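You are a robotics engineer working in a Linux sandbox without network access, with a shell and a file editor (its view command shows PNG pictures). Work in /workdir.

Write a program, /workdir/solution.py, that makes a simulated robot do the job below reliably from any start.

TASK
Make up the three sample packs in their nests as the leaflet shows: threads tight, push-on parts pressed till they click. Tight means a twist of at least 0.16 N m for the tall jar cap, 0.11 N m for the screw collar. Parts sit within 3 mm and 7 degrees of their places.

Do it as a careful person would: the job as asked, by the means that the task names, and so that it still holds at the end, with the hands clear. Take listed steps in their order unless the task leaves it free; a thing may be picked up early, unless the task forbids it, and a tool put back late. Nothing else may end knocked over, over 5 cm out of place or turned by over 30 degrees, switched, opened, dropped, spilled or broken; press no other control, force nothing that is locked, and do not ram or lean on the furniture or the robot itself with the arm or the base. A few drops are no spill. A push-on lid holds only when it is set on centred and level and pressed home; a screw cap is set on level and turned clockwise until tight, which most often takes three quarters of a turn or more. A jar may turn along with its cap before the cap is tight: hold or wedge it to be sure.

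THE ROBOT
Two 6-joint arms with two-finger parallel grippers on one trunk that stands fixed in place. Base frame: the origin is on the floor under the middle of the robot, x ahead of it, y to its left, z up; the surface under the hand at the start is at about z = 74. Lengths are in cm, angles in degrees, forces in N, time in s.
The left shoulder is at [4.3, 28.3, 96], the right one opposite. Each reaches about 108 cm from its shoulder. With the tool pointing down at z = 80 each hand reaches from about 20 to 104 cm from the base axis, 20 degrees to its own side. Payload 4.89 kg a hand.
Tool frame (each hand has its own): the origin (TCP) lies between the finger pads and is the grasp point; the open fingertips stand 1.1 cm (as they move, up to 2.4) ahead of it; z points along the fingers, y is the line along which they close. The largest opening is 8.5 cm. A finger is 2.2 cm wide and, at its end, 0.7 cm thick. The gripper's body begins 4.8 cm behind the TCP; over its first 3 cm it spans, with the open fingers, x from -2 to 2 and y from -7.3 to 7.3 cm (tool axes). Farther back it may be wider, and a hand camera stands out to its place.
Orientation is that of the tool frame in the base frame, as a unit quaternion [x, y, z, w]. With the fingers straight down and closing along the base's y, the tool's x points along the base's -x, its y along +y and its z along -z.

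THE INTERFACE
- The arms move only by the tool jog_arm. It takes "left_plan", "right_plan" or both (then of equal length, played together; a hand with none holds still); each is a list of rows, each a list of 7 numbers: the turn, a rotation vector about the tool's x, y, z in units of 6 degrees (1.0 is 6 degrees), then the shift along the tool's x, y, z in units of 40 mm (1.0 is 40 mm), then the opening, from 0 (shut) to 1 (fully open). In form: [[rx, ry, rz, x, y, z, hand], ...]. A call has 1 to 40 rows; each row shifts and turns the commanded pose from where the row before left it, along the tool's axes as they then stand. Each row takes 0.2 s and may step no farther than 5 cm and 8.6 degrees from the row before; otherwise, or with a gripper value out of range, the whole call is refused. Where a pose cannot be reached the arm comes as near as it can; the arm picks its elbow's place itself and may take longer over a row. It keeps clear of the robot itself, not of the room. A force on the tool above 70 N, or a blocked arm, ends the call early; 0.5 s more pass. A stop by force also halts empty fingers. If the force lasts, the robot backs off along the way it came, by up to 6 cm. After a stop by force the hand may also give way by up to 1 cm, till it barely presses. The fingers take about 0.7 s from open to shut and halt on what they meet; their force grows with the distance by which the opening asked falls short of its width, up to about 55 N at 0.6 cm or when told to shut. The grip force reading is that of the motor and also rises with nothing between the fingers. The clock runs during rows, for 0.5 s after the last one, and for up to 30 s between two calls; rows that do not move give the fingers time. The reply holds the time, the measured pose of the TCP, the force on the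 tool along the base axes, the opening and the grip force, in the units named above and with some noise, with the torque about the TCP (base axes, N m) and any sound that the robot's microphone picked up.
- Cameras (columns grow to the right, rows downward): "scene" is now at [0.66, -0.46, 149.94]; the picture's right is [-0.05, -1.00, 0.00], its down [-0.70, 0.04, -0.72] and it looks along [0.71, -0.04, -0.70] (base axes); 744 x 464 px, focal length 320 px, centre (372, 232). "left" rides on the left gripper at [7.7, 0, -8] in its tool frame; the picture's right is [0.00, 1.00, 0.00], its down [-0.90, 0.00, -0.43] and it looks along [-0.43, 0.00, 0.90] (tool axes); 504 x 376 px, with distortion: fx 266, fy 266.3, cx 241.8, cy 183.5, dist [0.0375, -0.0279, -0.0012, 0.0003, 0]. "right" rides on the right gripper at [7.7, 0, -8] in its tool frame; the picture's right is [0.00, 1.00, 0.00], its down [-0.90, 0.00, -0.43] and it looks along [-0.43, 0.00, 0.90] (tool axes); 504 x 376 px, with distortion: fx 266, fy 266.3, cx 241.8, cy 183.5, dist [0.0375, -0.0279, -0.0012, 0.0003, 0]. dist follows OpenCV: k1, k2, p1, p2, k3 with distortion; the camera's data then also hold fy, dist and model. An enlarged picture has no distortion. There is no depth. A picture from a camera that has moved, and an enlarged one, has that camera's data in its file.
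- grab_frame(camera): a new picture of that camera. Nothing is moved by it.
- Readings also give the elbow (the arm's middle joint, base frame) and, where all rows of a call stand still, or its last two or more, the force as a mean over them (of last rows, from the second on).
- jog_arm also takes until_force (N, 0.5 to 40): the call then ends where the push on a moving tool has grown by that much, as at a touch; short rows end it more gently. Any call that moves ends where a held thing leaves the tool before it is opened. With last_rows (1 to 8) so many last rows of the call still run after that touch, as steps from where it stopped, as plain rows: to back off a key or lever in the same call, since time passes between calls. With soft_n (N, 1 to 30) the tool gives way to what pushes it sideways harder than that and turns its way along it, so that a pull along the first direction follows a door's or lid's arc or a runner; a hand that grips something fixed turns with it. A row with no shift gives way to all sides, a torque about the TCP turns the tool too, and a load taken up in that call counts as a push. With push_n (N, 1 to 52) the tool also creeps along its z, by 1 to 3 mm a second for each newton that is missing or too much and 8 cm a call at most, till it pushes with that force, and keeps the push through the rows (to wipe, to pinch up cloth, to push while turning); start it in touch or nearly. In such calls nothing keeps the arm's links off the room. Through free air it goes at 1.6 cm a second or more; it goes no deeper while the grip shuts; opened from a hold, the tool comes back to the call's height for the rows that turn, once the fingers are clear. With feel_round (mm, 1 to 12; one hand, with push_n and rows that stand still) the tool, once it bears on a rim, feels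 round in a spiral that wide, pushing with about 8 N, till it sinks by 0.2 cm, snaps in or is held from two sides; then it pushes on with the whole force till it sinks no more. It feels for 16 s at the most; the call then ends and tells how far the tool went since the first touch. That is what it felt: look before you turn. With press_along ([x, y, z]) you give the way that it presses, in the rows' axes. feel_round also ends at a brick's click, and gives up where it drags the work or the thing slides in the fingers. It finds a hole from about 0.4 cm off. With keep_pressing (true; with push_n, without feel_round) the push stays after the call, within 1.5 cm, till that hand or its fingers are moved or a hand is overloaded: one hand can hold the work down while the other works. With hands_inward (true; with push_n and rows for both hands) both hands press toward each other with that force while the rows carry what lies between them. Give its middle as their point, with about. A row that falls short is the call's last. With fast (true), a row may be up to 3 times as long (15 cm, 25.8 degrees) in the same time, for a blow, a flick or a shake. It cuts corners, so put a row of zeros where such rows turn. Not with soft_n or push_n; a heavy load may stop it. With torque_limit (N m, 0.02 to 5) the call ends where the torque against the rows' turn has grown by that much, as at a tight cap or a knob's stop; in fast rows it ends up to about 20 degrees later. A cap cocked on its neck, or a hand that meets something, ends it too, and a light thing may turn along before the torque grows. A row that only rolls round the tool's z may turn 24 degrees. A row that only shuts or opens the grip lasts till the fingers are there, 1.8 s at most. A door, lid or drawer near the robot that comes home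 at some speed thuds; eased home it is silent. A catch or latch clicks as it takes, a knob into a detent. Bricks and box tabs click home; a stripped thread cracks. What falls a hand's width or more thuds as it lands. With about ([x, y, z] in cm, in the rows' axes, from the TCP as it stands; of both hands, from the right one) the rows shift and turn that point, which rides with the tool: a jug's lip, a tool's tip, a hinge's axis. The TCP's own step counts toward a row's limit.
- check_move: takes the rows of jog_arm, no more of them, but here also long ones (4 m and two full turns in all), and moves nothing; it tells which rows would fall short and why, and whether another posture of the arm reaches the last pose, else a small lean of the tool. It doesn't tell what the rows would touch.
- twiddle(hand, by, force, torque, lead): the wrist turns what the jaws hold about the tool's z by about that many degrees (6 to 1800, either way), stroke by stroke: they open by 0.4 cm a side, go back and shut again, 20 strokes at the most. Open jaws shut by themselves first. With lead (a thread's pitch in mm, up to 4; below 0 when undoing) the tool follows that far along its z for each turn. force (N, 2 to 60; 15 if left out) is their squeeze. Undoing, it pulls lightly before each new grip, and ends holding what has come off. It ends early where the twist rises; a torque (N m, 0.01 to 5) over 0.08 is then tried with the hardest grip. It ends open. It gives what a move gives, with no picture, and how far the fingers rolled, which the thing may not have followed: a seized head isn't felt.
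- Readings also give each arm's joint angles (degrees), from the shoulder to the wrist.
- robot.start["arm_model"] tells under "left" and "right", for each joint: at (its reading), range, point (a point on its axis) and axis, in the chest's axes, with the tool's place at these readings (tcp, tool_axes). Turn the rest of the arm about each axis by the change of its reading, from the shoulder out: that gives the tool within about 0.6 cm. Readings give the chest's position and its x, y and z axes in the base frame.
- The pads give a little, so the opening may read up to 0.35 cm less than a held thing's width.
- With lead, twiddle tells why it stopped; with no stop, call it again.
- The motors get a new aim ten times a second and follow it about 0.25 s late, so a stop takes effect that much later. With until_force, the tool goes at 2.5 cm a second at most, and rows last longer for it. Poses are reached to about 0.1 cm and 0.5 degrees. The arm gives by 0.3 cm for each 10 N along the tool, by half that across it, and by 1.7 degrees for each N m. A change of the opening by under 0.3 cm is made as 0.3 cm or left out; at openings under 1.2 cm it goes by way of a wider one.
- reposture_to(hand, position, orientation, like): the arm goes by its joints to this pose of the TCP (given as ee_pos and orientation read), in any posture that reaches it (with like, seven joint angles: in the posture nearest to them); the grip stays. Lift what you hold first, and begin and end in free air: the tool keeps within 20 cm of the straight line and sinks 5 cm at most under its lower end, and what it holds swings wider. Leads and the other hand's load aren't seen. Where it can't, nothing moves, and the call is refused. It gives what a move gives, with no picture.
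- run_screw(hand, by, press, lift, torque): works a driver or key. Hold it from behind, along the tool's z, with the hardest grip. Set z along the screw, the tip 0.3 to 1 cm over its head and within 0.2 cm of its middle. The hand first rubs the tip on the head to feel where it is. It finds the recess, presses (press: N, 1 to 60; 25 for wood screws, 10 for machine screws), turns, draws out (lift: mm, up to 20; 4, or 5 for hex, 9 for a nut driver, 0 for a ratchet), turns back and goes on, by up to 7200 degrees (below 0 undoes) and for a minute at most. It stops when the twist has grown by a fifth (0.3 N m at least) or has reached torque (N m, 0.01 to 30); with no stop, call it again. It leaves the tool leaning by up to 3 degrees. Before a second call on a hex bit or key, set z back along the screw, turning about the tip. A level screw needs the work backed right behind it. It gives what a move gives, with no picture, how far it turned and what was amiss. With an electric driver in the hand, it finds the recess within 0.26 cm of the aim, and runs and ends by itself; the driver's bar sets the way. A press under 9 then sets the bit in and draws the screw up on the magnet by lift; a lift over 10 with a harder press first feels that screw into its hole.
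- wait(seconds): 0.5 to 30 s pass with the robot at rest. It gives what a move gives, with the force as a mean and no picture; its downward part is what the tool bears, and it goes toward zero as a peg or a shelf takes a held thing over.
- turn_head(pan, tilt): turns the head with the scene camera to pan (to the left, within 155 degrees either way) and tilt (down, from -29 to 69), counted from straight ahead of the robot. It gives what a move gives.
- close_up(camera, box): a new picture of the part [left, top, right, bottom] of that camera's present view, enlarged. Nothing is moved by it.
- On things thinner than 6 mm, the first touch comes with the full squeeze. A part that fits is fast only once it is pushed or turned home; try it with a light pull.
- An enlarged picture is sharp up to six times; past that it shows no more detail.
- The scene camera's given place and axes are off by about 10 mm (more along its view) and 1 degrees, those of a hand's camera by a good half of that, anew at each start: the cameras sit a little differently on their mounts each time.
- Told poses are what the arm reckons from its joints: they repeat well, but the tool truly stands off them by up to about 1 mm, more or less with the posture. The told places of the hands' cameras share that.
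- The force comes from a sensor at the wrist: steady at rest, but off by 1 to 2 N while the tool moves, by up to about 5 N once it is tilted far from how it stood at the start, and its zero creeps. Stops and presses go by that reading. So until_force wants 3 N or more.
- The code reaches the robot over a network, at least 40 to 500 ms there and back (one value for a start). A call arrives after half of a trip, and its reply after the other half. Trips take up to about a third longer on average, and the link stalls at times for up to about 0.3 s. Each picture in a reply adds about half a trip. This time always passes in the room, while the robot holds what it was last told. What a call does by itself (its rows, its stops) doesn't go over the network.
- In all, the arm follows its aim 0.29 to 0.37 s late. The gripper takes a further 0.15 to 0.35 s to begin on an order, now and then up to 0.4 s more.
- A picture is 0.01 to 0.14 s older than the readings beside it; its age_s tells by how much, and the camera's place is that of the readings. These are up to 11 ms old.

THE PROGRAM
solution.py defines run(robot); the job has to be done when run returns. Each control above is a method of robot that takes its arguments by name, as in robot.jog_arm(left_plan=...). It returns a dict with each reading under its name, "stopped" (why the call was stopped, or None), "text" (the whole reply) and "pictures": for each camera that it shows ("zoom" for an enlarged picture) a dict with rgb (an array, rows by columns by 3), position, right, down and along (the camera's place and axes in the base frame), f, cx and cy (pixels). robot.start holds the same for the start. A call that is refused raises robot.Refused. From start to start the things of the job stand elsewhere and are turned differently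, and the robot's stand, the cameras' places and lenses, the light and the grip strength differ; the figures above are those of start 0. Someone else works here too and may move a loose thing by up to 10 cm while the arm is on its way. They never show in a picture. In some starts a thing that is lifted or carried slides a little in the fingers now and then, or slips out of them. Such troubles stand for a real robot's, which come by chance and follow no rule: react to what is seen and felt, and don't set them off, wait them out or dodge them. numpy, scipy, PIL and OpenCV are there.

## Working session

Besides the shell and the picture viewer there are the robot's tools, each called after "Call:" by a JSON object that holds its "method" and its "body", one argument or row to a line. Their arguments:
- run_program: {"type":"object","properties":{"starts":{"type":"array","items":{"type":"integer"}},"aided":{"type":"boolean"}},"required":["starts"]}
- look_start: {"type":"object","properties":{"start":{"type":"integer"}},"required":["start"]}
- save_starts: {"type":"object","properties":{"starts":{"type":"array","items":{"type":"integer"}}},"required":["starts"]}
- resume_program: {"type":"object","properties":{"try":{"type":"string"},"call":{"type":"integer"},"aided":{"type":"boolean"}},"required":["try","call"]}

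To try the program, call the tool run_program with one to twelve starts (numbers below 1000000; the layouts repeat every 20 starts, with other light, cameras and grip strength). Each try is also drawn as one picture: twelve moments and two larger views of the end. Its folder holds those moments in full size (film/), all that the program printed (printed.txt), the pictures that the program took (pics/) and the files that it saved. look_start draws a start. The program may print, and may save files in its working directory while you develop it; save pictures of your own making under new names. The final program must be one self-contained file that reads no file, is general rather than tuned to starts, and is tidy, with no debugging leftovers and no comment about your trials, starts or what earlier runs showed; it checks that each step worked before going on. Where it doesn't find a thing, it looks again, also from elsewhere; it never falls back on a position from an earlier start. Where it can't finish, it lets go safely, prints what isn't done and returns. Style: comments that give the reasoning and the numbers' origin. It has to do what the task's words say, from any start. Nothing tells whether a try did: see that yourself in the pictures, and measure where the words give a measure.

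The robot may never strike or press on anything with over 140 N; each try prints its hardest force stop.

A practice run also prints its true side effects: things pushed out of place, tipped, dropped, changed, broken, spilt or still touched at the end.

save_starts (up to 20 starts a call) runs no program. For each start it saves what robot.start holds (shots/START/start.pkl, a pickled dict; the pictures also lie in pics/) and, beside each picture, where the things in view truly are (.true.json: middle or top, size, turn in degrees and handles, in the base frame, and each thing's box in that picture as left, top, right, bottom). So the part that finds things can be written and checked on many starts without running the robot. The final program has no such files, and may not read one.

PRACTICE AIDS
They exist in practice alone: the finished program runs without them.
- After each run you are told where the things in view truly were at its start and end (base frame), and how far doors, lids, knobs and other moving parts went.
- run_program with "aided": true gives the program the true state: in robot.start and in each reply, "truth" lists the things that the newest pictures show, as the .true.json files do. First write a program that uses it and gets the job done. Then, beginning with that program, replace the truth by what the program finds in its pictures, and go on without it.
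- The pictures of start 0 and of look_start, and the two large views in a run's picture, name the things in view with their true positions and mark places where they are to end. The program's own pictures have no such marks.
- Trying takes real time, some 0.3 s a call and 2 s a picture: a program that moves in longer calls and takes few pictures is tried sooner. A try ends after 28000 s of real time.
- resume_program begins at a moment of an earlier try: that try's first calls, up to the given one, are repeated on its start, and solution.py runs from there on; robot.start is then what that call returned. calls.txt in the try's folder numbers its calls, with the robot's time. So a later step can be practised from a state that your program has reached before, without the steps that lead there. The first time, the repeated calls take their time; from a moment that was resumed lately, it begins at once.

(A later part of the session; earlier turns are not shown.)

Call:
{"method": "run_program", "body": {
  "starts": [16,17,18,19],
  "aided": true
}}

```text
start 16: the program ran to its end; ended at 1587 s after 765 calls; force stops 0; side effects: none; picture: runs/020_start16/film.png
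truly, at the start (base frame, cm): square jar middle [63.1, -3.9, 76.3], turned 18.0 degrees; refill pod middle [90.9, 19.8, 76.2], turned 122.0 degrees; sealing disc middle [55.5, 17.3, 75.0], turned -51.0 degrees; square bottle middle [66.5, -42.9, 78.0], turned 96.0 degrees; dip tube pump middle [79.9, -23.6, 79.2], turned -106.0 degrees; airless barrel middle [84.0, -8.6, 77.9], turned 163.0 degrees; follower piston middle [80.0, -30.6, 74.8], turned -59.0 degrees; tall jar cap middle [64.8, 29.9, 75.5], turned -176.0 degrees; screw collar middle [63.5, -27.0, 74.9], turned 174.0 degrees; spout head middle [60.0, -11.4, 75.0], turned -162.0 degrees; airless pump middle [62.8, -17.1, 75.8], turned 164.0 degrees; airless actuator middle [97.0, 35.8, 74.8], turned 97.0 degrees; blue overcap middle [76.9, 21.4, 75.5], turned -27.0 degrees; dip tube stand middle [79.9, -23.6, 77.6], turned -106.0 degrees
truly, at the end (base frame, cm): square jar middle [73.5, 9.6, 77.7], turned -92.0 degrees; refill pod middle [73.5, 9.6, 78.2], turned 124.0 degrees; sealing disc middle [73.5, 9.6, 80.8], turned -54.0 degrees; square bottle middle [73.5, 1.0, 79.4], turned -91.0 degrees; dip tube pump middle [73.5, 1.0, 81.4], turned 127.0 degrees; airless barrel middle [73.5, -7.6, 79.3], turned -88.0 degrees; follower piston middle [77.8, -14.9, 74.8], turned -90.0 degrees; tall jar cap middle [73.5, 9.6, 80.7], turned -9.0 degrees; screw collar middle [73.5, 1.0, 83.0], turned -165.0 degrees; spout head middle [72.7, 1.0, 86.0], turned -90.0 degrees; airless pump middle [62.8, -17.1, 75.8], turned 164.0 degrees; airless actuator middle [97.0, 35.8, 74.8], turned 97.0 degrees; blue overcap middle [76.9, 21.4, 75.5], turned -27.0 degrees
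 pump at [ 76.79 -11.27  92.8 ]
412: trying again: the dip tube pump has slipped
469: DROP follower piston at [73.41 -7.61 87.64]
471: trying again: the follower piston has slipped
479: trying again: the fingers did not shut on the follower piston
489: trying again: the fingers did not shut on the follower piston
500: trying again: the fingers did not shut on the follower piston
511: trying again: the fingers did not shut on the follower piston
523: DROP sealing disc at [59.12 15.72 82.04]
525: trying again: the sealing disc has slipped
560: DROP screw collar at [ 66.43 -18.98  84.37]
562: trying again: the screw collar has slipped
665: DROP tall jar cap at [68.27 21.75 81.63]
667: trying again: the tall jar cap has slipped
737: DROP spout head at [69.13 -3.34 86.51]
739: trying again: the spout head has slipped
765: not done: follower piston, airless pump, airless actuator, blue overcap

start 17: the program ran to its end; ended at 2396 s after 1123 calls; force stops 0; side effects: none; picture: runs/020_start17/film.png
truly, at the start (base frame, cm): square jar middle [56.1, 35.8, 76.3], turned 42.0 degrees; refill pod middle [78.1, -5.1, 76.2], turned -91.0 degrees; sealing disc middle [77.6, 24.8, 75.0], turned -73.0 degrees; square bottle middle [47.9, -10.7, 78.0], turned -67.0 degrees; dip tube pump middle [65.4, -33.4, 79.2], turned -121.0 degrees; airless barrel middle [55.5, -50.9, 77.9], turned 31.0 degrees; follower piston middle [57.6, -32.6, 74.8], turned 122.0 degrees; tall jar cap middle [67.2, 22.2, 75.5], turned 157.0 degrees; screw collar middle [60.6, -14.9, 74.9], turned 179.0 degrees; spout head middle [77.8, -14.0, 75.0], turned -86.0 degrees; airless pump middle [87.2, -35.6, 75.8], turned 44.0 degrees; airless actuator middle [43.7,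 14.3, 74.8], turned -80.0 degrees; blue overcap middle [84.1, 32.3, 75.5], turned 157.0 degrees; dip tube stand middle [65.4, -33.4, 77.6], turned -121.0 degrees
truly, at the end (base frame, cm): square jar middle [68.5, 9.6, 77.7], turned -92.0 degrees; refill pod middle [68.5, 9.6, 78.2], turned 148.0 degrees; sealing disc middle [68.4, 9.6, 80.7], turned -78.0 degrees; square bottle middle [68.5, 1.0, 79.4], turned -92.0 degrees; airless barrel middle [68.5, -7.6, 79.3], turned -91.0 degrees; tall jar cap middle [68.5, 9.6, 80.7], turned 29.0 degrees; screw collar middle [68.5, 1.0, 83.0], turned -158.0 degrees; spout head middle [85.3, -6.9, 74.8], turned -130.0 degrees; airless pump middle [68.5, -7.6, 84.1], turned 50.0 degrees; airless actuator middle [68.5, -7.6, 85.9], turned -83.0 degrees; blue overcap middle [68.5, -7.6, 85.8], turned 25.0 degrees; dip tube stand middle [65.4, -33.4, 77.6], turned -121.0 degrees
 onto its seat
720: trying again: the tall jar cap does not go onto its seat
835: DROP spout head at [74.64 -7.9  87.03]
837: trying again: the spout head has slipped
850: trying again: the fingers did not shut on the spout head
852: trying again: the right arm did not get where it should
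866: trying again: the fingers did not shut on the spout head
876: trying again: no grip on the spout head is free and in reach
884: trying again: no grip on the spout head is free and in reach
892: trying again: no grip on the spout head is free and in reach
900: trying again: no grip on the spout head is free and in reach
913: DROP airless actuator at [55.96  3.3  84.75]
915: trying again: the airless actuator has slipped
925: trying again: the airless actuator is not where it was
1041: DROP blue overcap at [77.76 16.25 86.4 ]
1043: trying again: the blue overcap has slipped
1123: not done: spout head

start 18: the program ran to its end; ended at 2264 s after 839 calls; force stops 0; side effects: sp head is still touched; picture: runs/020_start18/film.png
truly, at the start (base frame, cm): square jar middle [59.2, 31.4, 76.3], turned 128.0 degrees; refill pod middle [83.9, 3.3, 76.2], turned 152.0 degrees; sealing disc middle [80.2, 27.6, 75.0], turned 136.0 degrees; square bottle middle [48.4, -18.1, 78.0], turned 124.0 degrees; dip tube pump middle [75.1, -25.9, 79.2], turned -116.0 degrees; airless barrel middle [84.5, -7.6, 77.9], turned 63.0 degrees; follower piston middle [61.1, -24.8, 74.8], turned 66.0 degrees; tall jar cap middle [56.9, 14.5, 75.5], turned 12.0 degrees; screw collar middle [86.5, -46.1, 74.9], turned -143.0 degrees; spout head middle [62.2, -33.4, 75.0], turned 165.0 degrees; airless pump middle [93.2, -30.0, 75.8], turned 162.0 degrees; airless actuator middle [87.1, 14.6, 74.8], turned 163.0 degrees; blue overcap middle [87.9, 25.1, 75.5], turned -79.0 degrees; dip tube stand middle [75.1, -25.9, 77.6], turned -116.0 degrees; leaflet middle [101.0, -2.7, 87.3], turned -88.0 degrees
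truly, at the end (base frame, cm): square jar middle [73.5, 4.6, 77.7], turned -92.0 degrees; refill pod middle [73.5, 4.6, 78.2], turned 40.0 degrees; sealing disc middle [73.5, 4.5, 80.8], turned 118.0 degrees; square bottle middle [73.5, -4.0, 79.4], turned -92.0 degrees; airless barrel middle [80.7, -9.5, 77.9], turned -4.0 degrees; follower piston middle [61.1, -24.8, 74.8], turned 66.0 degrees; tall jar cap middle [73.5, 4.6, 80.7], turned -157.0 degrees; screw collar middle [73.5, -4.0, 83.0], turned -113.0 degrees; spout head middle [66.1, -16.4, 76.7], turned -55.0 degrees; airless pump middle [93.2, -30.0, 75.8], turned 162.0 degrees; airless actuator middle [87.1, 14.6, 74.8], turned 163.0 degrees; blue overcap middle [87.9, 25.1, 75.5], turned -79.0 degrees; dip tube stand middle [75.1, -25.9, 77.6], turned -116.0 degrees; leaflet middle [101.0, -2.7, 87.3], turned -88.0 degrees
ing again: the sealing disc has slipped
584: DROP screw collar at [ 83.88 -37.59  83.08]
586: trying again: the screw collar has slipped
679: DROP tall jar cap at [60.18 12.42 82.46]
681: trying again: the tall jar cap has slipped
757: DROP spout head at [ 66.09 -23.58  82.65]
759: trying again: the spout head has slipped
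773: trying again: the spout head has slipped
789: trying again: the fingers did not shut on the spout head
805: trying again: the fingers did not shut on the spout head
807: trying again: the right arm did not get where it should
820: trying again: the fingers did not shut on the spout head
822: trying again: the right arm did not get where it should
838: trying again: the fingers did not shut on the spout head
839: stopped: the right arm did not get where it should
839: not done: airless barrel, follower piston, airless pump, spout head, airless actuator, blue overcap

start 19: the program ran to its end; ended at 3222 s after 1238 calls; force stops 1, the hardest at 70 N; side effects: none; picture: runs/020_start19/film.png
truly, at the start (base frame, cm): square jar middle [80.8, 7.1, 76.3], turned -132.0 degrees; refill pod middle [55.1, 43.3, 76.2], turned -115.0 degrees; sealing disc middle [81.7, 50.0, 75.0], turned -75.0 degrees; square bottle middle [72.2, -47.1, 78.0], turned 99.0 degrees; dip tube pump middle [73.4, -20.9, 79.2], turned -53.0 degrees; airless barrel middle [88.7, -34.7, 77.9], turned 150.0 degrees; follower piston middle [77.0, -28.5, 74.8], turned -117.0 degrees; tall jar cap middle [90.4, 31.1, 75.5], turned -160.0 degrees; screw collar middle [82.2, -20.4, 74.9], turned -67.0 degrees; spout head middle [61.8, -24.2, 75.0], turned 94.0 degrees; airless pump middle [58.0, -43.6, 75.8], turned -126.0 degrees; airless actuator middle [77.0, 41.7, 74.8], turned 53.0 degrees; blue overcap middle [70.7, 26.8, 75.5], turned 53.0 degrees; dip tube stand middle [73.4, -20.9, 77.6], turned -53.0 degrees
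truly, at the end (base frame, cm): square jar middle [68.5, 9.6, 77.7], turned -90.0 degrees; refill pod middle [68.5, 9.7, 78.2], turned -92.0 degrees; sealing disc middle [68.5, 9.7, 80.8], turned -46.0 degrees; square bottle middle [68.5, 1.0, 79.4], turned -90.0 degrees; dip tube pump middle [73.0, -16.7, 79.2], turned -71.0 degrees; airless barrel middle [68.5, -7.6, 79.3], turned -90.0 degrees; follower piston middle [68.5, -7.6, 76.6], turned -177.0 degrees; tall jar cap middle [61.4, 8.8, 75.5], turned 167.0 degrees; screw collar middle [82.2, -20.4, 74.9], turned -67.0 degrees; spout head middle [61.8, -24.2, 75.0], turned 94.0 degrees; airless pump middle [72.6, -30.3, 75.9], turned -49.0 degrees; airless actuator middle [77.0, 41.7, 74.8], turned 53.0 degrees; blue overcap middle [70.6, 27.0, 75.5], turned 52.0 degrees
59: trying again: the sealing disc has slipped
696: DROP airless pump at [ 62.81 -27.62  86.35]
698: trying again: the airless pump has slipped
786: trying again: the airless pump is nowhere to be seen
854: trying again: the airless pump is nowhere to be seen
921: trying again: the airless pump is nowhere to be seen
960: trying again: the left arm did not get where it should
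1030: trying again: the airless pump is nowhere to be seen
1041: DROP tall jar cap at [68.54  9.54 85.8 ]
1043: trying again: the tall jar cap has slipped
1099: trying again: the tall jar cap does not go onto its seat
1142: trying again: the tall jar cap does not go onto its seat
1192: trying again: the tall jar cap does not go onto its seat
1237: trying again: the tall jar cap does not go onto its seat
1238: not done: dip tube pump, screw collar, airless pump, tall jar cap, spout head, airless actuator, blue overcap
```

```bash
cd /workdir && for s in 16 17 18 19; do echo "=== $s"; grep -E "^DROP|^trying|fit ->|^stopped" runs/020_start$s/trace.txt | cut -c1-110 | awk '{ if ($0 ~ /^trying.*slipped/) next; print }' | sed -e 's/trying again: /  ! /' -e 's/fit -> //' ; done
```

```text
=== 16
DROP square jar at [68.68  3.31 84.03]
[ 115  248.4] square jar fitted=True
DROP square bottle at [ 67.94 -33.8   82.45]
[ 234  515.1] square bottle fitted=True
DROP airless barrel at [78.01 -8.05 86.4 ]
[ 365  814.2] airless barrel fitted=True
DROP refill pod at [80.42 13.7  86.18]
[ 400  887.8] refill pod fitted=True
DROP dip tube pump at [ 76.79 -11.27  92.8 ]
[ 460 1025.7] dip tube pump fitted=True
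DROP follower piston at [73.41 -7.61 87.64]
  ! the fingers did not shut on the follower piston
  ! the fingers did not shut on the follower piston
  ! the fingers did not shut on the follower piston
  ! the fingers did not shut on the follower piston
[ 511 1111.3] follower piston fitted=False
DROP sealing disc at [59.12 15.72 82.04]
[ 549 1187.4] sealing disc fitted=True
DROP screw collar at [ 66.43 -18.98  84.37]
[ 655 1371.8] screw collar fitted=True
DROP tall jar cap at [68.27 21.75 81.63]
[ 727 1495.5] tall jar cap fitted=True
DROP spout head at [69.13 -3.34 86.51]
[ 764 1582.0] spout head fitted=True
=== 17
DROP square jar at [61.83 23.59 82.62]
[  75  159.2] square jar fitted=True
DROP square bottle at [51.23 -8.7  82.92]
[ 117  241.8] square bottle fitted=True
DROP airless barrel at [ 60.94 -32.28  89.91]
[ 195  404.2] airless barrel fitted=True
DROP refill pod at [73.27  2.3  90.01]
[ 275  557.9] refill pod fitted=True
DROP dip tube pump at [ 66.97 -16.19  92.71]
[ 334  693.0] dip tube pump fitted=True
  ! no grip on the follower piston is free and in reach
  ! no grip on the follower piston is free and in reach
  ! no grip on the follower piston is free and in reach
[ 393  832.0] follower piston fitted=True
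DROP sealing disc at [75.3  21.11 82.37]
[ 432  910.0] sealing disc fitted=True
DROP screw collar at [63.51 -8.91 86.15]
[ 539 1081.0] screw collar fitted=True
DROP airless pump at [ 80.06 -25.11  83.11]
[ 579 1161.1] airless pump fitted=True
DROP tall jar cap at [68.55  9.56 85.87]
  ! the tall jar cap does not go onto its seat
  ! the tall jar cap does not go onto its seat
[ 824 1700.2] tall jar cap fitted=True
DROP spout head at [74.64 -7.9  87.03]
  ! the fingers did not shut on the spout head
  ! the right arm did not get where it should
  ! the fingers did not shut on the spout head
  ! no grip on the spout head is free and in reach
  ! no grip on the spout head is free and in reach
  ! no grip on the spout head is free and in reach
  ! no grip on the spout head is free and in reach
[ 900 1890.2] spout head fitted=False
DROP airless actuator at [55.96  3.3  84.75]
  ! the airless actuator is not where it was
[1031 2179.0] airless actuator fitted=True
DROP blue overcap at [77.76 16.25 86.4 ]
[1122 2390.8] blue overcap fitted=True
=== 18
DROP square jar at [64.03 22.5  82.35]
[  87  224.9] square jar fitted=True
DROP square bottle at [ 58.7  -12.26  83.29]
[ 146  380.3] square bottle fitted=True
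DROP airless barrel at [80.44 -9.41 85.65]
  ! the fingers did not shut on the airless barrel
  ! the fingers did not shut on the airless barrel
  ! the fingers did not shut on the airless barrel
  ! the fingers did not shut on the airless barrel
[ 249  673.4] airless barrel fitted=False
DROP refill pod at [76.88  4.15 86.91]
[ 375 1038.5] refill pod fitted=True
DROP dip tube pump at [73.58 -3.96 94.09]
  ! the dip tube pump is nowhere to be seen
[ 530 1530.5] dip tube pump fitted=True
DROP sealing disc at [79.06 23.79 84.71]
[ 571 1626.9] sealing disc fitted=True
DROP screw collar at [ 83.88 -37.59  83.08]
[ 669 1825.4] screw collar fitted=True
DROP tall jar cap at [60.18 12.42 82.46]
[ 746 1987.2] tall jar cap fitted=True
DROP spout head at [ 66.09 -23.58  82.65]
  ! the fingers did not shut on the spout head
  ! the fingers did not shut on the spout head
  ! the right arm did not get where it should
  ! the fingers did not shut on the spout head
  ! the right arm did not get where it should
  ! the fingers did not shut on the spout head
[ 838 2262.2] spout head fitted=False
stopped: the right arm did not get where it should
=== 19
DROP square jar at [74.58  8.39 82.51]
[  76  155.7] square jar fitted=True
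DROP square bottle at [ 69.29 -11.08  85.2 ]
[ 165  369.7] square bottle fitted=True
DROP airless barrel at [ 79.48 -22.32  88.35]
[ 245  549.5] airless barrel fitted=True
DROP refill pod at [56.64 39.59 83.45]
[ 282  630.1] refill pod fitted=True
DROP dip tube pump at [ 71.98 -13.85  91.79]
  ! the dip tube pump is nowhere to be seen
  ! no clear way for the left arm
  ! the dip tube pump is nowhere to be seen
  ! no clear way for the left arm
  ! the dip tube pump is nowhere to be seen
  ! the dip tube pump is nowhere to be seen
[ 598 1457.0] dip tube pump fitted=False
DROP follower piston at [ 74.19 -21.57  85.54]
[ 647 1561.0] follower piston fitted=True
DROP sealing disc at [72.53 21.64 83.83]
[ 684 1642.6] sealing disc fitted=True
DROP airless pump at [ 62.81 -27.62  86.35]
  ! the airless pump is nowhere to be seen
  ! the airless pump is nowhere to be seen
  ! the airless pump is nowhere to be seen
  ! the left arm did not get where it should
  ! the airless pump is nowhere to be seen
[1030 2646.5] airless pump fitted=False
DROP tall jar cap at [68.54  9.54 85.8 ]
  ! the tall jar cap does not go onto its seat
  ! the tall jar cap does not go onto its seat
  ! the tall jar cap does not go onto its seat
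  ! the tall jar cap does not go onto its seat
[1237 3217.3] tall jar cap fitted=False
```

```bash
cd /workdir && awk '/=========== follower piston/,/=========== sealing/' runs/020_start16/trace.txt | cut -c1-220 | head -50; cat dev/replay.py
```

```text
[ 460 1025.7] fit =========== follower piston
[ 462 1029.8]     measure -> share 0.98 moved [ 0.04 -0.03 -0.01] [ 0. -0.  0.]
[ 462 1029.8]   look_round -> True follower piston at [ 80.13 -30.61  74.79] yaw 0 tilt 0 ERR [ 0.13 -0.01 -0.01] yaw -31 truetilt 0
[ 462 1029.8]   plan -> right final=True pick yaw 60 slant 0 put yaw 75 slant 0 tilt 0 open 4.2 goal [73.42 -7.58 75.8 ]
[ 464 1035.4]     measure -> share 1.00 moved [-0.07 -0.01  0.1 ] [ 0. -0. -0.]
[ 466 1038.2]     jog 3 {'until_force': 8} z 77.17 F [1.0, 0.2, 0.6] Tz 0.0 gap 4.28  
[ 467 1040.5]   take -> follower piston at [ 80.05 -30.62  74.89] yaw -0 tilt 0 ERR [ 0.05 -0.02  0.09] yaw -31 truetilt 0 gap 2.59 hold [-0.01  0.01  3.08 -0.12 -0.   59.75]
DROP follower piston at [73.41 -7.61 87.64]
trying again: the follower piston has slipped
[ 474 1054.4]     measure -> share 0.00 moved [ 0.11 -0.03 -0.67] [ 0.07  0.37 -0.  ]
[ 474 1054.4]     measure -> share 0.96 moved [ 0.1  -0.02 -0.42] [ 0.07  0.32 -0.  ]
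[ 474 1054.4]   look_at_seat -> True follower piston at [73.52 -7.61 82.88] yaw 15 tilt 0 ERR [-4.28  7.29  8.08] yaw 15 truetilt 180 off seat [0.1  6.28 0.32 0.  ]
[ 474 1054.4]   plan -> right final=True pick yaw -0 slant 0 put yaw -0 slant 0 tilt 0 open 4.2 goal [73.42 -7.58 75.8 ]
[ 476 1058.2]     measure -> share 0.60 moved [0.11 0.16 0.03] [-0.33  0.09 -0.  ]
[ 478 1061.1]     jog 3 {'until_force': 8} z 85.25 F [-0.3, 0.4, 0.6] Tz 0.0 gap 4.28  
trying again: the fingers did not shut on the follower piston
[ 483 1068.4]     measure -> share 0.00 moved [ 0.04 -0.07 -0.72] [ 0.34  0.21 -0.  ]
[ 483 1068.4]     measure -> share 0.98 moved [ 0.04 -0.05 -0.41] [ 0.15  0.13 -0.  ]
[ 483 1068.4]   look_at_seat -> True follower piston at [73.46 -7.64 82.89] yaw 15 tilt 0 ERR [-4.34  7.26  8.09] yaw 15 truetilt 180 off seat [0.07 6.29 0.2  0.  ]
[ 483 1068.4]   plan -> right final=True pick yaw 15 slant 0 put yaw 15 slant 0 tilt 0 open 4.2 goal [73.42 -7.58 75.8 ]
[ 485 1072.3]     measure -> share 0.51 moved [-0.05  0.19  0.18] [-0.14  0.02  0.  ]
[ 487 1075.1]     jog 3 {'until_force': 8} z 85.39 F [0.7, -0.3, 0.1] Tz -0.02 gap 4.28  
trying again: the fingers did not shut on the follower piston
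[ 492 1083.5]     measure -> share 0.00 moved [ 0.11 -0.1  -0.58] [0.35 0.29 0.  ]
[ 492 1083.5]     measure -> share 0.96 moved [ 0.1  -0.08 -0.42] [ 0.22  0.29 -0.  ]
[ 492 1083.5]   look_at_seat -> True follower piston at [73.52 -7.67 82.88] yaw 15 tilt 0 ERR [-4.28  7.23  8.08] yaw 15 truetilt 180 off seat [0.13 6.28 0.36 0.  ]
[ 492 1083.5]   plan -> right final=True pick yaw -0 slant 0 put yaw -0 slant 0 tilt 0 open 4.2 goal [73.42 -7.58 75.8 ]
[ 494 1087.2]     measure -> share 0.74 moved [-0.11  0.08  0.03] [-0.71  0.42  0.  ]
[ 496 1090.0]     jog 3 {'until_force': 8} z 85.2 F [0.6, 0.2, 0.0] Tz -0.01 gap 4.25  
trying again: the fingers did not shut on the follower piston
[ 504 1100.9]     measure -> share 0.00 moved [ 0.13 -0.11 -0.53] [0.33 0.36 0.  ]
[ 504 1100.9]     measure -> share 0.92 moved [ 0.11 -0.08 -0.42] [ 0.25  0.39 -0.  ]
[ 504 1100.9]   look_at_seat -> True follower piston at [73.53 -7.67 82.88] yaw 15 tilt 0 ERR [-4.27  7.23  8.08] yaw 15 truetilt 180 off seat [0.14 6.28 0.46 0.  ]
[ 504 1100.9]   plan -> right final=True pick yaw -0 slant 0 put yaw -0 slant 0 tilt 0 open 4.2 goal [73.42 -7.58 75.8 ]
[ 506 1104.7]     measure -> share 0.56 moved [0.1  0.11 0.03] [-0.28 -0.06  0.  ]
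[ 508 1107.5]     jog 3 {'until_force': 8} z 85.27 F [0.2, -0.2, 0.4] Tz -0.01 gap 4.28  
trying again: the fingers did not shut on the follower piston
[ 511 1111.3] fit -> follower piston fitted=False
[ 511 1111.3] fit =========== sealing disc
"""replay(run_dir, src=None, hooks=fn, upto=N): feeds a run's replies to a program again."""
import pickle, cv2, glob, os, io, contextlib, numpy as np
class Stop(BaseException): pass
class Fake:
    class Refused(Exception): pass
    def __init__(s, d, upto=None):
        s.d, s.log, s.n, s.upto = d, pickle.load(open(d + '/log.pkl', 'rb')), 0, upto
        s.truth = {}
        files = sorted((f for f in glob.glob(d + '/pics/*.png') if not os.path.basename(f).startswith('000')), key=lambda f: int(os.path.basename(f).split('_')[0]))
        shots = [(n, k) for n, l in enumerate(s.log) if n and not isinstance(l[2], str) for k in l[2]['pictures']]
        if len(files) != len(shots): print('pictures', len(files), len(shots))
        s.files = dict(zip(shots, files)); s.files.update({(0, k): f'{d}/pics/000_{k}.png' for k in ('left', 'right', 'scene')})
        s.start = s.fill(0)
    def fill(s, n):
        r = s.log[n][2]
        if isinstance(r, str): raise s.Refused(r)
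        r = dict(r); r['pictures'] = {k: dict(p) for k, p in r['pictures'].items()}
        for k, p in r['pictures'].items():
            p['rgb'] = cv2.imread(s.files[n, k])[..., ::-1].copy()
        for t in r.get('truth') or []: s.truth[t['name']] = t
        return r
    def __getattr__(s, name):
        def call(**kw):
            s.n += 1
            if s.n >= len(s.log) or (s.upto and s.n > s.upto) or s.log[s.n][0] != name: raise Stop(s.n, name)
            return s.fill(s.n)
        return call
def source(d):
    s = open(d + '/solution.py').read()
    a = s.split('# ======================= development wrapper')[0]
    return a + ("\n# ---- dev:" + s.split("\n# ---- dev:", 1)[1] if "\n# ---- dev:" in s else "")
def replay(d, hooks=None, upto=None, src=None):
    g = {'__name__': 'sol'}
    import sys, types
    m = types.ModuleType('sol'); sys.modules['sol'] = m; g = m.__dict__
    exec(compile(src or source(d), d + '/solution.py', 'exec'), g)
    robot = Fake(d, upto)
    job = g['Job'](robot)
    if hooks: hooks(g, robot, job)
    try: job.work()
    except (Stop, Exception) as e: print('replay stopped', repr(e))
    return g, robot, job
def tap(cls, name, fn):
    inner = getattr(cls, name)
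    def outer(*a, **k):
        r = inner(*a, **k); fn(r, *a, **k); return r
    setattr(cls, name, outer)
def collect(d, out=None):
    """All hand views of a run with the state at that time: for offline perception work."""
    import copy, sys
    recs = []
    def hooks(g, robot, job):
        def got(view, arm, *a, **k):
            f = sys._getframe(2); callers = []
            part = None
            while f and f.f_code.co_name != 'work':
                callers.append(f.f_code.co_name)
                if part is None and 'part' in f.f_locals and f.f_locals['part'] is not None: part = f.f_locals['part'].name
                f = f.f_back
            b = job.bench
            recs.append(dict(run=d, n=robot.n, file=robot.files[robot.n, 'zoom'], side=arm.side, tool=arm.frame, mount=arm.mount.copy(), gap=float(arm.read('finger_gap')), callers=callers, part=part,
                  pic=robot.log[robot.n][2]['pictures']['zoom'], truth=copy.deepcopy(robot.truth), fresh=[t['name'] for t in robot.log[robot.n][2].get('truth') or []], hold=arm.hold if arm.load else None,
                  frames={t.name: (None if t.frame is None else t.frame.copy()) for t in [b.fixture, b.leaflet, b.stand, *b.parts]},
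                  fitted=[p.name for p in b.parts if p.fitted]))
        tap(g['Arm'], 'look', got)
    with contextlib.redirect_stdout(io.StringIO()):
        replay(d, hooks)
    pickle.dump(recs, open(d + '/views.pkl', 'wb'))
    return recs
if __name__ == '__main__':
    import sys
    for d in sys.argv[1:]:
        if not os.path.exists(d + '/views.pkl'): print(d, len(collect(d)))
```

```bash
cd /workdir && export OPENBLAS_NUM_THREADS=1 && (python3 dev/replay.py runs/020_start16 runs/020_start19 & python3 dev/replay.py runs/020_start17 runs/020_start18; wait)
```

```text
runs/020_start17 275
runs/020_start18 219
Still running in the background as job /tmp/bash_jobs.1000/3a92f3868ca5 (pid 4716).
```

```bash
cd /workdir && f(){ awk "/=========== $2/{p=1} p{print} /fit -> $2/{p=0}" runs/020_start$1/trace.txt | grep -v "measure ->" | cut -c1-230 | head -$3; echo; }; f 17 "follower piston" 30; f 17 "tall jar cap" 30; f 17 "spout head" 28
```

```text
[ 334  693.0] fit =========== follower piston
[ 337  701.5]   look_round -> True follower piston at [ 57.54 -32.66  74.79] yaw -0 tilt 0 ERR [-0.06 -0.06 -0.01] yaw 148 truetilt 0
[ 337  701.5]   plan -> right final=True pick yaw -0 slant 0 put yaw 15 slant 0 tilt 0 open 4.2 goal [68.42 -7.62 75.8 ]
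[ 341  708.4]     jog 3 {'until_force': 8} z 77.12 F [0.2, -0.2, 0.1] Tz 0.02 gap 4.33  
[ 342  710.5]   take -> follower piston at [ 57.51 -32.61  74.81] yaw -0 tilt 0 ERR [-0.09 -0.01  0.01] yaw 148 truetilt 0 gap 2.62 hold [ 0.01  0.01  3.11 -0.11  0.   -0.23]
[ 343  711.5]   jog 3 {} z 79.87 F [0.1, -0.5, -0.6] Tz 0.01 gap 0.0 stopped in row 3 (right hand): the held thing left the tool; the comma 
trying again: the follower piston has slipped
[ 352  730.6]     study -> True follower piston at [ 58.47 -32.95  74.87] yaw -130 tilt 179 ERR [-0.03  0.05  0.07] yaw 20 truetilt 0
[ 352  730.6]   look_round -> True follower piston at [ 58.47 -32.95  74.87] yaw -130 tilt 179 ERR [-0.03  0.05  0.07] yaw 20 truetilt 0
trying again: no grip on the follower piston is free and in reach
[ 360  754.1]     study -> True follower piston at [ 58.47 -32.93  74.86] yaw -154 tilt 180 ERR [-0.03  0.07  0.06] yaw -4 truetilt 0
[ 360  754.1]   look_round -> True follower piston at [ 58.47 -32.93  74.86] yaw -154 tilt 180 ERR [-0.03  0.07  0.06] yaw -4 truetilt 0
trying again: no grip on the follower piston is free and in reach
[ 368  778.9]     study -> True follower piston at [ 58.48 -32.96  74.86] yaw 71 tilt 180 ERR [-0.02  0.04  0.06] yaw -139 truetilt 0
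[ 368  778.9]   look_round -> True follower piston at [ 58.48 -32.96  74.86] yaw 71 tilt 180 ERR [-0.02  0.04  0.06] yaw -139 truetilt 0
trying again: no grip on the follower piston is free and in reach
[ 376  802.9]     study -> True follower piston at [ 58.48 -32.95  74.8 ] yaw 1 tilt 0 ERR [-0.02  0.05  0.  ] yaw 151 truetilt 0
[ 376  802.9]   look_round -> True follower piston at [ 58.48 -32.95  74.8 ] yaw 1 tilt 0 ERR [-0.02  0.05  0.  ] yaw 151 truetilt 0
[ 376  802.9]   plan -> right final=True pick yaw -44 slant 0 put yaw -15 slant 0 tilt 0 open 4.2 goal [68.42 -7.62 75.8 ]
[ 380  813.6]     jog 3 {'until_force': 8} z 77.1 F [0.1, -0.5, 0.3] Tz 0.01 gap 4.29  
[ 384  818.9]   take -> follower piston at [ 58.45 -32.93  74.83] yaw 1 tilt 0 ERR [-0.05  0.07  0.03] yaw 151 truetilt 0 gap 2.62 hold [ -0.06   0.02   3.16  -0.23  -0.24 -45.27]
[ 386  822.4]     check_hold -> True follower piston at [68.3  -7.53 85.24] yaw 30 tilt 0 ERR [-0.    0.07 -0.06] yaw 151 truetilt 0 hold [-0.07  0.01  3.21]
[ 386  822.4]   line_up -> [0.11 0.07 0.  ]
[ 389  827.0]     jog 7 {'until_force': 5} z 85.54 F [-0.1, -0.8, 3.0] Tz 0.03 gap 2.62  
[ 389  827.0]   insert -> True left [-0.05  0.04  6.53]
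[ 393  832.0]   look_at_seat -> True follower piston at [68.49 -7.54 76.57] yaw 29 tilt 0 ERR [-0.01  0.06 -0.03] yaw 146 truetilt 0 off seat [ 0.1  -0.03  0.24  0.  ]
[ 393  832.0] fit -> follower piston fitted=True

[ 579 1161.1] fit =========== tall jar cap
[ 582 1170.0]   look_round -> True tall jar cap at [67.16 22.19 75.52] yaw -0 tilt 0 ERR [-0.04 -0.01  0.02] yaw 113 truetilt 0
[ 582 1170.0]   plan -> left final=True pick yaw -15 slant 0 put yaw -30 slant 0 tilt 0 open 7.1 goal [68.52  9.58 79.1 ]
[ 586 1177.3]     jog 6 {'until_force': 8} z 76.74 F [0.0, 1.7, 0.5] Tz -0.04 gap 7.11  
[ 590 1182.6]   take -> tall jar cap at [67.17 22.19 75.52] yaw 0 tilt 0 ERR [-0.03 -0.01 -0.08] yaw 113 truetilt 0 gap 5.43 hold [  0.06  -0.01   2.78   0.23  -0.11 -14.7 ]
DROP tall jar cap at [68.55  9.56 85.87]
trying again: the tall jar cap has slipped
[ 599 1198.8]   look_at_seat -> False tall jar cap at [68.5   9.61 84.66] yaw -15 tilt 0 ERR [ -4.1  -21.99   9.16] yaw 37 truetilt 180 off seat [0.03 4.   0.2  0.  ]
[ 607 1217.6]     study -> True tall jar cap at [72.54 31.61 75.56] yaw 0 tilt 0 ERR [-0.06  0.01  0.06] yaw 52 truetilt 180
[ 607 1217.6]   look_round -> True tall jar cap at [72.54 31.61 75.56] yaw 0 tilt 0 ERR [-0.06  0.01  0.06] yaw 52 truetilt 180
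[ 607 1217.6]   plan -> left final=True pick yaw 60 slant 0 put yaw 30 slant 0 tilt 0 open 7.1 goal [68.52  9.58 79.1 ]
[ 611 1230.1]     jog 6 {'until_force': 8} z 76.95 F [0.5, 1.7, 0.3] Tz -0.05 gap 7.11  
[ 615 1235.4]   take -> tall jar cap at [72.53 31.6  75.65] yaw 0 tilt 0 ERR [-0.07  0.    0.15] yaw 52 truetilt 180 gap 5.47 hold [-0.01 -0.01  2.78  0.12 -0.12 60.29]
[ 617 1239.1]     check_hold -> True tall jar cap at [68.41  9.62 84.08] yaw -30 tilt 0 ERR [ 0.01  0.02 -0.32] yaw 53 truetilt 180 hold [-0.03  0.    3.23]
[ 617 1239.1]   line_up -> [0.1  0.02 0.  ]
[ 620 1243.5]     jog 12 {'until_force': 5} z 84.62 F [-0.3, 1.8, 0.8] Tz -0.04 gap 5.47 stopped in row 6 (left hand): the force on the tool changed by as much 
[ 621 1244.9]     jog 9 {'until_force': 12} z 84.62 F [-0.3, 1.1, 1.4] Tz -0.04 gap 5.47 stopped in row 4 (left hand): the force on the tool changed by as much 
[ 622 1262.2]     jog 3 {'push_n': 10, 'feel_round': 3} z 84.62 F [-2.0, 0.1, 8.2] Tz -0.06 gap 5.47  
[ 623 1263.5]     jog 9 {'until_force': 8} z 84.63 F [-0.2, 0.8, 1.3] Tz -0.06 gap 5.47 stopped in row 4 (left hand): the force on the tool changed by as much 
[ 623 1263.5]   insert -> False left [0.07 0.27 2.3 ]
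[ 625 1265.8]     check_hold -> True tall jar cap at [68.57  9.71 84.94] yaw -30 tilt 0 ERR [-0.03  0.01  0.04] yaw 53 truetilt 180 hold [-0.05  0.02  2.82]
[ 625 1265.8]   line_up -> [-0.04  0.06  0.  ]
[ 627 1269.0]     jog 13 {'until_force': 5} z 84.62 F [-0.3, 1.2, 0.8] Tz -0.05 gap 5.47 stopped in row 5 (left hand): the force on the tool changed by as much 
[ 628 1270.4]     jog 11 {'until_force': 12} z 84.62 F [-0.8, 1.2, 2.0] Tz -0.05 gap 5.47 stopped in row 4 (left hand): the force on the tool changed by as much 
[ 629 1287.7]     jog 3 {'push_n': 10, 'feel_round': 3} z 84.62 F [-3.1, 2.0, 8.7] Tz -0.03 gap 5.47  
[ 630 1288.9]     jog 10 {'until_force': 8} z 84.61 F [-0.8, 0.9, 0.5] Tz -0.06 gap 5.47 stopped in row 3 (left hand): the force on the tool changed by as much 
[ 630 1288.9]   insert -> False left [0.06 0.2  2.69]
[ 632 1291.2]     check_hold -> True tall jar cap at [68.31  9.62 84.17] yaw -30 tilt 5 ERR [-0.09  0.02 -0.33] yaw 53 truetilt 180 hold [-0.07  0.04  3.24]
[ 632 1291.2]   line_up -> [0.01 0.07 0.  ]
[ 634 1294.5]     jog 12 {'until_force': 5} z 84.67 F [-0.6, 0.9, 0.8] Tz -0.03 gap 5.47 stopped in row 6 (left hand): the force on the tool changed by as much 

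[ 824 1700.2] fit =========== spout head
[ 827 1709.5]   look_round -> True spout head at [ 77.84 -13.95  74.98] yaw 4 tilt 0 ERR [ 0.04  0.05 -0.02] yaw -0 truetilt 0
[ 827 1709.5]   plan -> right final=True pick yaw 4 slant 0 put yaw -0 slant 0 tilt 0 open 3.5 goal [68.47  0.98 85.  ]
[ 831 1716.5]     jog 5 {'until_force': 8} z 76.9 F [0.3, -0.1, 0.1] Tz 0.04 gap 3.53  
[ 833 1718.8]   take -> spout head at [ 77.81 -13.96  75.  ] yaw 4 tilt 0 ERR [ 0.01  0.04 -0.  ] yaw 0 truetilt 0 gap 1.86 hold [ 0.04  0.01  2.86 -0.11 -0.    0.08]
DROP spout head at [74.64 -7.9  87.03]
trying again: the spout head has slipped
[ 845 1740.2]     study -> True spout head at [83.77 -7.94 74.8 ] yaw -115 tilt 92 ERR [-0.03  0.06  0.  ] yaw -76 truetilt 90
[ 845 1740.2]   look_round -> True spout head at [83.77 -7.94 74.8 ] yaw -115 tilt 92 ERR [-0.03  0.06  0.  ] yaw -76 truetilt 90
[ 845 1740.2]   plan -> right final=False pick yaw 142 slant 4 put yaw 150 slant 4 tilt 92 open 5.1 goal [54.87 -3.5  74.99]
[ 849 1755.6]     jog 5 {'until_force': 8} z 76.62 F [0.3, 0.2, 0.2] Tz 0.03 gap 5.21  
trying again: the fingers did not shut on the spout head
trying again: the right arm did not get where it should
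[ 860 1778.8]     study -> True spout head at [84.53 -7.63 74.81] yaw -120 tilt 91 ERR [-0.07  0.07  0.01] yaw -76 truetilt 90
[ 860 1778.8]   look_round -> True spout head at [84.53 -7.63 74.81] yaw -120 tilt 91 ERR [-0.07  0.07  0.01] yaw -76 truetilt 90
[ 860 1778.8]   plan -> right final=False pick yaw 138 slant 7 put yaw 150 slant 7 tilt 91 open 5.1 goal [54.87 -3.5  74.97]
[ 864 1792.0]     jog 5 {'until_force': 8} z 76.8 F [0.1, 0.1, -0.4] Tz 0.03 gap 5.13  
trying again: the fingers did not shut on the spout head
[ 876 1816.4]     study -> True spout head at [85.3  -6.92 74.78] yaw -119 tilt 90 ERR [ 0.    0.08 -0.02] yaw -79 truetilt 90
[ 876 1816.4]   look_round -> True spout head at [85.3  -6.92 74.78] yaw -119 tilt 90 ERR [ 0.    0.08 -0.02] yaw -79 truetilt 90
trying again: no grip on the spout head is free and in reach
[ 884 1839.8]     study -> True spout head at [85.27 -6.92 74.79] yaw -117 tilt 90 ERR [-0.03  0.08 -0.01] yaw -77 truetilt 90
[ 884 1839.8]   look_round -> True spout head at [85.27 -6.92 74.79] yaw -117 tilt 90 ERR [-0.03  0.08 -0.01] yaw -77 truetilt 90
trying again: no grip on the spout head is free and in reach
[ 892 1864.6]     study -> True spout head at [85.29 -6.91 74.78] yaw -117 tilt 91 ERR [-0.01  0.09 -0.02] yaw -77 truetilt 90
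[ 892 1864.6]   look_round -> True spout head at [85.29 -6.91 74.78] yaw -117 tilt 91 ERR [-0.01  0.09 -0.02] yaw -77 truetilt 90
trying again: no grip on the spout head is free and in reach
[ 900 1890.2]     study -> True spout head at [85.3  -6.9  74.75] yaw -116 tilt 91 ERR [-0.    0.1  -0.05] yaw -76 truetilt 90
```

```bash
cd /workdir && f(){ awk "/=========== $2/{p=1} p{print} /fit -> $2/{p=0}" runs/020_start$1/trace.txt | grep -v "measure ->" | cut -c1-200 | head -$3; echo; }; f 18 "airless barrel" 24; f 18 "dip tube pump" 24;  f 19 "dip tube pump" 22; f 19 "airless pump" 14; f 19 "tall jar" 10; cat /tmp/bash_jobs.1000/3a92f3868ca5/stdout
```

```text
[ 146  380.3] fit =========== airless barrel
[ 148  385.0]   look_round -> True airless barrel at [84.42 -7.55 77.91] yaw 0 tilt 0 ERR [-0.08  0.05  0.01] yaw -153 truetilt 0
[ 154  399.8]   find_front -> airless barrel at [84.4  -7.57 77.93] yaw 154 tilt 0 ERR [-0.1   0.03  0.03] yaw 1 truetilt 0
[ 154  399.8]   plan -> right final=True pick yaw 154 slant 0 put yaw 0 slant 0 tilt 0 open 5.0 goal [ 73.58 -12.57  75.4 ]
[ 158  409.1]     jog 7 {'until_force': 8} z 81.34 F [-0.5, 0.7, 1.0] Tz 0.02 gap 5.0  
[ 162  415.4]   take -> airless barrel at [84.45 -7.55 77.94] yaw 154 tilt 0 ERR [-0.05 -0.05  0.04] yaw 1 truetilt 0 gap 3.4 hold [-0.05 -0.01  7.44  0.06 -0.25  0.12]
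DROP airless barrel at [80.44 -9.41 85.65]
trying again: the airless barrel has slipped
[ 174  447.5]     study -> True airless barrel at [81.37 -8.96 77.97] yaw -142 tilt 180 ERR [-0.03  0.04  0.07] yaw 109 truetilt 0
[ 174  447.5]   look_round -> True airless barrel at [81.37 -8.96 77.97] yaw -142 tilt 180 ERR [-0.03  0.04  0.07] yaw 109 truetilt 0
[ 174  447.5]   plan -> right final=False pick yaw -15 slant 5 put yaw 116 slant 5 tilt 180 open 5.0 goal [57.02 -3.01 81.81]
[ 178  467.1]     jog 16 {'until_force': 8} z 77.49 F [-0.5, 0.7, 0.2] Tz 0.0 gap 5.0  
trying again: the fingers did not shut on the airless barrel
[ 192  498.0]     study -> True airless barrel at [81.37 -8.91 77.96] yaw -144 tilt 179 ERR [-0.03  0.09  0.06] yaw 107 truetilt 0
[ 192  498.0]   look_round -> True airless barrel at [81.37 -8.91 77.96] yaw -144 tilt 179 ERR [-0.03  0.09  0.06] yaw 107 truetilt 0
[ 192  498.0]   plan -> right final=False pick yaw -0 slant 4 put yaw 132 slant 4 tilt 179 open 5.0 goal [57.07 -3.04 81.83]
[ 196  517.2]     jog 16 {'until_force': 8} z 77.52 F [-0.6, 0.8, 0.4] Tz 0.0 gap 5.03  
trying again: the fingers did not shut on the airless barrel
[ 210  549.2]     study -> True airless barrel at [81.38 -8.97 77.9 ] yaw 3 tilt 0 ERR [-0.02  0.03  0.  ] yaw -106 truetilt 0
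[ 210  549.2]   look_round -> True airless barrel at [81.38 -8.97 77.9 ] yaw 3 tilt 0 ERR [-0.02  0.03  0.  ] yaw -106 truetilt 0
[ 214  567.8]   find_front -> airless barrel at [81.29 -8.95 77.91] yaw 110 tilt 0 ERR [-0.11  0.05  0.01] yaw 1 truetilt 0
[ 214  567.8]   plan -> right final=True pick yaw 110 slant 0 put yaw 0 slant 0 tilt 0 open 5.0 goal [ 73.58 -12.57  75.4 ]
[ 218  577.4]     jog 7 {'until_force': 8} z 81.33 F [-0.2, 0.7, 0.8] Tz 0.0 gap 5.0  
[ 219  579.3]   take -> airless barrel at [81.32 -8.97 77.9 ] yaw 110 tilt 0 ERR [ 0.02  0.03 -0.  ] yaw 1 truetilt 0 gap 3.4 hold [-0.04 -0.    7.33  0.    0.   -0.28]

[ 375 1038.5] fit =========== dip tube pump
[ 377 1043.3]   look_round -> True dip tube pump at [ 75.08 -25.88  79.21] yaw 0 tilt 0 ERR [-0.02  0.02  0.01] yaw 26 truetilt 0
[ 377 1043.3]   plan -> right final=True pick yaw 0 slant 0 put yaw 15 slant 0 tilt 0 open 2.9 goal [73.51 -3.97 76.9 ]
[ 381 1053.5]     jog 6 {'until_force': 8} z 84.08 F [-0.3, 0.6, 0.1] Tz -0.02 gap 2.96  
[ 382 1055.5]   take -> dip tube pump at [ 75.13 -25.83  79.18] yaw 0 tilt 0 ERR [ 0.03 -0.03 -0.02] yaw 26 truetilt 0 gap 1.29 hold [-0.04 -0.04  9.4   0.23 -0.11  0.11]
DROP dip tube pump at [73.58 -3.96 94.09]
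trying again: the dip tube pump has slipped
[ 391 1074.6]   look_at_seat -> False dip tube pump at [73.61 -3.96 89.19] yaw 16 tilt 0 ERR [-9.79 -2.26 14.39] yaw -42 truetilt 82 off seat [0.1  7.79 0.17 0.  ]
[ 399 1098.7]     study -> False dip tube pump at [83.33 -1.83 74.76] yaw -22 tilt 77 ERR [-0.07 -0.13 -0.04] yaw -80 truetilt 82
[ 399 1098.7]   look_round -> False dip tube pump at [83.33 -1.83 74.76] yaw -22 tilt 77 ERR [-0.07 -0.13 -0.04] yaw -80 truetilt 82
[ 409 1127.6]   look_round -> False dip tube pump: none
[ 411 1132.4]   look_round -> False dip tube pump: none
[ 419 1156.1]     study -> True dip tube pump at [83.39 -1.62 74.8 ] yaw -19 tilt 82 ERR [-0.01  0.08  0.  ] yaw -77 truetilt 82
[ 419 1156.1]   look_round -> True dip tube pump at [83.39 -1.62 74.8 ] yaw -19 tilt 82 ERR [-0.01  0.08  0.  ] yaw -77 truetilt 82
[ 428 1193.9]     study -> False dip tube pump at [83.41 -1.72 74.58] yaw -25 tilt 78 ERR [ 0.01 -0.02 -0.22] yaw -83 truetilt 82
[ 428 1193.9]   look_round -> False dip tube pump at [83.41 -1.72 74.58] yaw -25 tilt 78 ERR [ 0.01 -0.02 -0.22] yaw -83 truetilt 82
[ 431 1212.9]   look_round -> False dip tube pump: none
[ 433 1217.8]   look_round -> False dip tube pump: none
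[ 435 1222.3]   look_round -> False dip tube pump: none
[ 438 1232.9]   look_round -> False dip tube pump: none
[ 440 1237.7]   look_round -> False dip tube pump: none
[ 448 1259.6]     study -> True dip tube pump at [83.39 -1.67 74.79] yaw -19 tilt 83 ERR [-0.01  0.03 -0.01] yaw -77 truetilt 82
[ 448 1259.6]   look_round -> True dip tube pump at [83.39 -1.67 74.79] yaw -19 tilt 83 ERR [-0.01  0.03 -0.01] yaw -77 truetilt 82
[ 456 1293.1]     study -> False dip tube pump at [83.33 -1.65 74.99] yaw -30 tilt 83 ERR [-0.07  0.05  0.19] yaw -88 truetilt 82

[ 282  630.1] fit =========== dip tube pump
[ 285  639.4]   look_round -> True dip tube pump at [ 73.64 -21.25  79.2 ] yaw 0 tilt 0 ERR [ 0.04 -0.05  0.  ] yaw -38 truetilt 0
[ 285  639.4]   plan -> right final=True pick yaw 0 slant 0 put yaw 16 slant 0 tilt 0 open 2.9 goal [68.53  0.97 76.9 ]
[ 289  647.4]     jog 6 {'until_force': 8} z 84.09 F [-0.3, -0.3, 0.6] Tz 0.0 gap 2.92  
[ 290  649.0]   take -> dip tube pump at [ 73.66 -21.24  79.2 ] yaw 0 tilt 0 ERR [ 0.06 -0.04 -0.  ] yaw -38 truetilt 0 gap 1.29 hold [ 0.   -0.04  9.39  0.23 -0.    0.23]
DROP dip tube pump at [ 71.98 -13.85  91.79]
trying again: the dip tube pump has slipped
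[ 298  663.3]     study -> False dip tube pump at [92.22 14.13 74.9 ] yaw -74 tilt 72 ERR [18.52 35.23 -4.3 ] yaw -95 truetilt 0
[ 298  663.3]   look_round -> False dip tube pump at [92.22 14.13 74.9 ] yaw -74 tilt 72 ERR [18.52 35.23 -4.3 ] yaw -95 truetilt 0
[ 308  683.4]   look_round -> False dip tube pump at [90.85 14.85 74.86] yaw -75 tilt 82 ERR [17.15 35.95 -4.34] yaw -96 truetilt 0
[ 310  688.5]   look_round -> False dip tube pump: none
[ 312  692.2]   look_round -> False dip tube pump: none
[ 316  700.1]     study -> False dip tube pump at [109.65  40.76  74.95] yaw 2 tilt 76 ERR [35.95 61.86 -4.25] yaw -19 truetilt 0
[ 316  700.1]   look_round -> False dip tube pump at [109.65  40.76  74.95] yaw 2 tilt 76 ERR [35.95 61.86 -4.25] yaw -19 truetilt 0
[ 318  707.8]   look_round -> False dip tube pump: none
[ 320  711.4]   look_round -> False dip tube pump: none
[ 326  725.7]     study -> False dip tube pump at [93.07 12.52 74.84] yaw -133 tilt 78 ERR [19.37 33.62 -4.36] yaw -154 truetilt 0
[ 326  725.7]   look_round -> False dip tube pump at [93.07 12.52 74.84] yaw -133 tilt 78 ERR [19.37 33.62 -4.36] yaw -154 truetilt 0
[ 329  739.1]   look_round -> False dip tube pump: none
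[ 331  742.8]   look_round -> False dip tube pump: none
[ 339  761.7]     study -> False dip tube pump at [ 75.92 -21.61  75.18] yaw -155 tilt 83 ERR [ 2.22 -0.51 -4.02] yaw -176 truetilt 0
[ 339  761.7]   look_round -> False dip tube pump at [ 75.92 -21.61  75.18] yaw -155 tilt 83 ERR [ 2.22 -0.51 -4.02] yaw -176 truetilt 0

[ 684 1642.6] fit =========== airless pump
[ 687 1650.9]   look_round -> True airless pump at [ 58.03 -43.62  75.84] yaw -0 tilt 0 ERR [ 0.03 -0.02  0.04] yaw 36 truetilt 0
[ 687 1650.9]   plan -> right final=True pick yaw -0 slant 0 put yaw 31 slant 0 tilt 0 open 5.0 goal [68.61 -7.63 82.2 ]
[ 691 1659.1]     jog 7 {'until_force': 8} z 77.49 F [-0.4, -0.7, 0.5] Tz -0.01 gap 5.03  
[ 694 1663.8]   take -> airless pump at [ 58.02 -43.64  75.81] yaw 0 tilt 0 ERR [ 0.02 -0.04 -0.09] yaw 36 truetilt 0 gap 3.4 hold [ 0.01  0.    3.53 -0.   -0.46 -0.  ]
[ 696 1668.3]   jog 7 {} z 86.35 F [-0.8, -0.9, 0.3] Tz -0.01 gap 4.59  ['heard: thud']
DROP airless pump at [ 62.81 -27.62  86.35]
trying again: the airless pump has slipped
[ 706 1691.1]     study -> True airless pump at [ 61.93 -31.27  75.59] yaw -170 tilt 113 ERR [ 0.03  0.63 -0.31] yaw -159 truetilt 66
[ 706 1691.1]   look_round -> True airless pump at [ 61.93 -31.27  75.59] yaw -170 tilt 113 ERR [ 0.03  0.63 -0.31] yaw -159 truetilt 66
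[ 706 1691.1]   plan -> right final=False pick yaw 95 slant 7 put yaw 153 slant 7 tilt 113 open 5.0 goal [ 73.47 -30.85  76.35]
[ 710 1706.7]     jog 8 {'until_force': 8} z 77.04 F [-1.0, -0.6, 0.1] Tz -0.01 gap 5.0  
[ 711 1708.3]   take -> airless pump at [ 61.92 -31.29  75.6 ] yaw -170 tilt 114 ERR [ 0.02  0.61 -0.3 ] yaw -158 truetilt 66 gap 3.37 hold [   1.82   -0.01    0.67 -100.54   77.44  -63.92]
[ 711 1708.3]   set_down [ 73.47 -30.85  76.35] tilt 113

[1030 2646.5] fit =========== tall jar cap
[1033 2656.6]   look_round -> True tall jar cap at [90.46 31.13 75.51] yaw -0 tilt 0 ERR [0.06 0.03 0.01] yaw 70 truetilt 0
[1033 2656.6]   plan -> left final=True pick yaw -0 slant 0 put yaw -14 slant 0 tilt 0 open 7.1 goal [68.45  9.57 79.1 ]
[1037 2665.6]     jog 6 {'until_force': 8} z 76.76 F [0.2, -0.7, 0.2] Tz 0.0 gap 7.1  
[1039 2669.1]   take -> tall jar cap at [90.45 31.1  75.51] yaw -0 tilt 0 ERR [ 0.05 -0.   -0.09] yaw 70 truetilt 0 gap 5.48 hold [ 0.04 -0.    2.81  0.   -0.   -0.11]
DROP tall jar cap at [68.54  9.54 85.8 ]
trying again: the tall jar cap has slipped
[1048 2687.0]   look_at_seat -> False tall jar cap at [68.51  9.55 84.54] yaw -14 tilt 0 ERR [-21.89 -21.55   5.24] yaw 56 truetilt 0 off seat [0.06 3.88 0.16 0.  ]
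[1050 2691.1]   look_round -> False tall jar cap at [68.51  9.55 75.56] yaw 0 tilt 0 ERR [-21.89 -21.55  -3.74] yaw 70 truetilt 0
[1066 2724.7]     study -> True tall jar cap at [79.9  22.07 75.56] yaw -0 tilt 0 ERR [-10.5   -9.03  -3.74] yaw 70 truetilt 0

runs/020_start17 275
runs/020_start18 219
```

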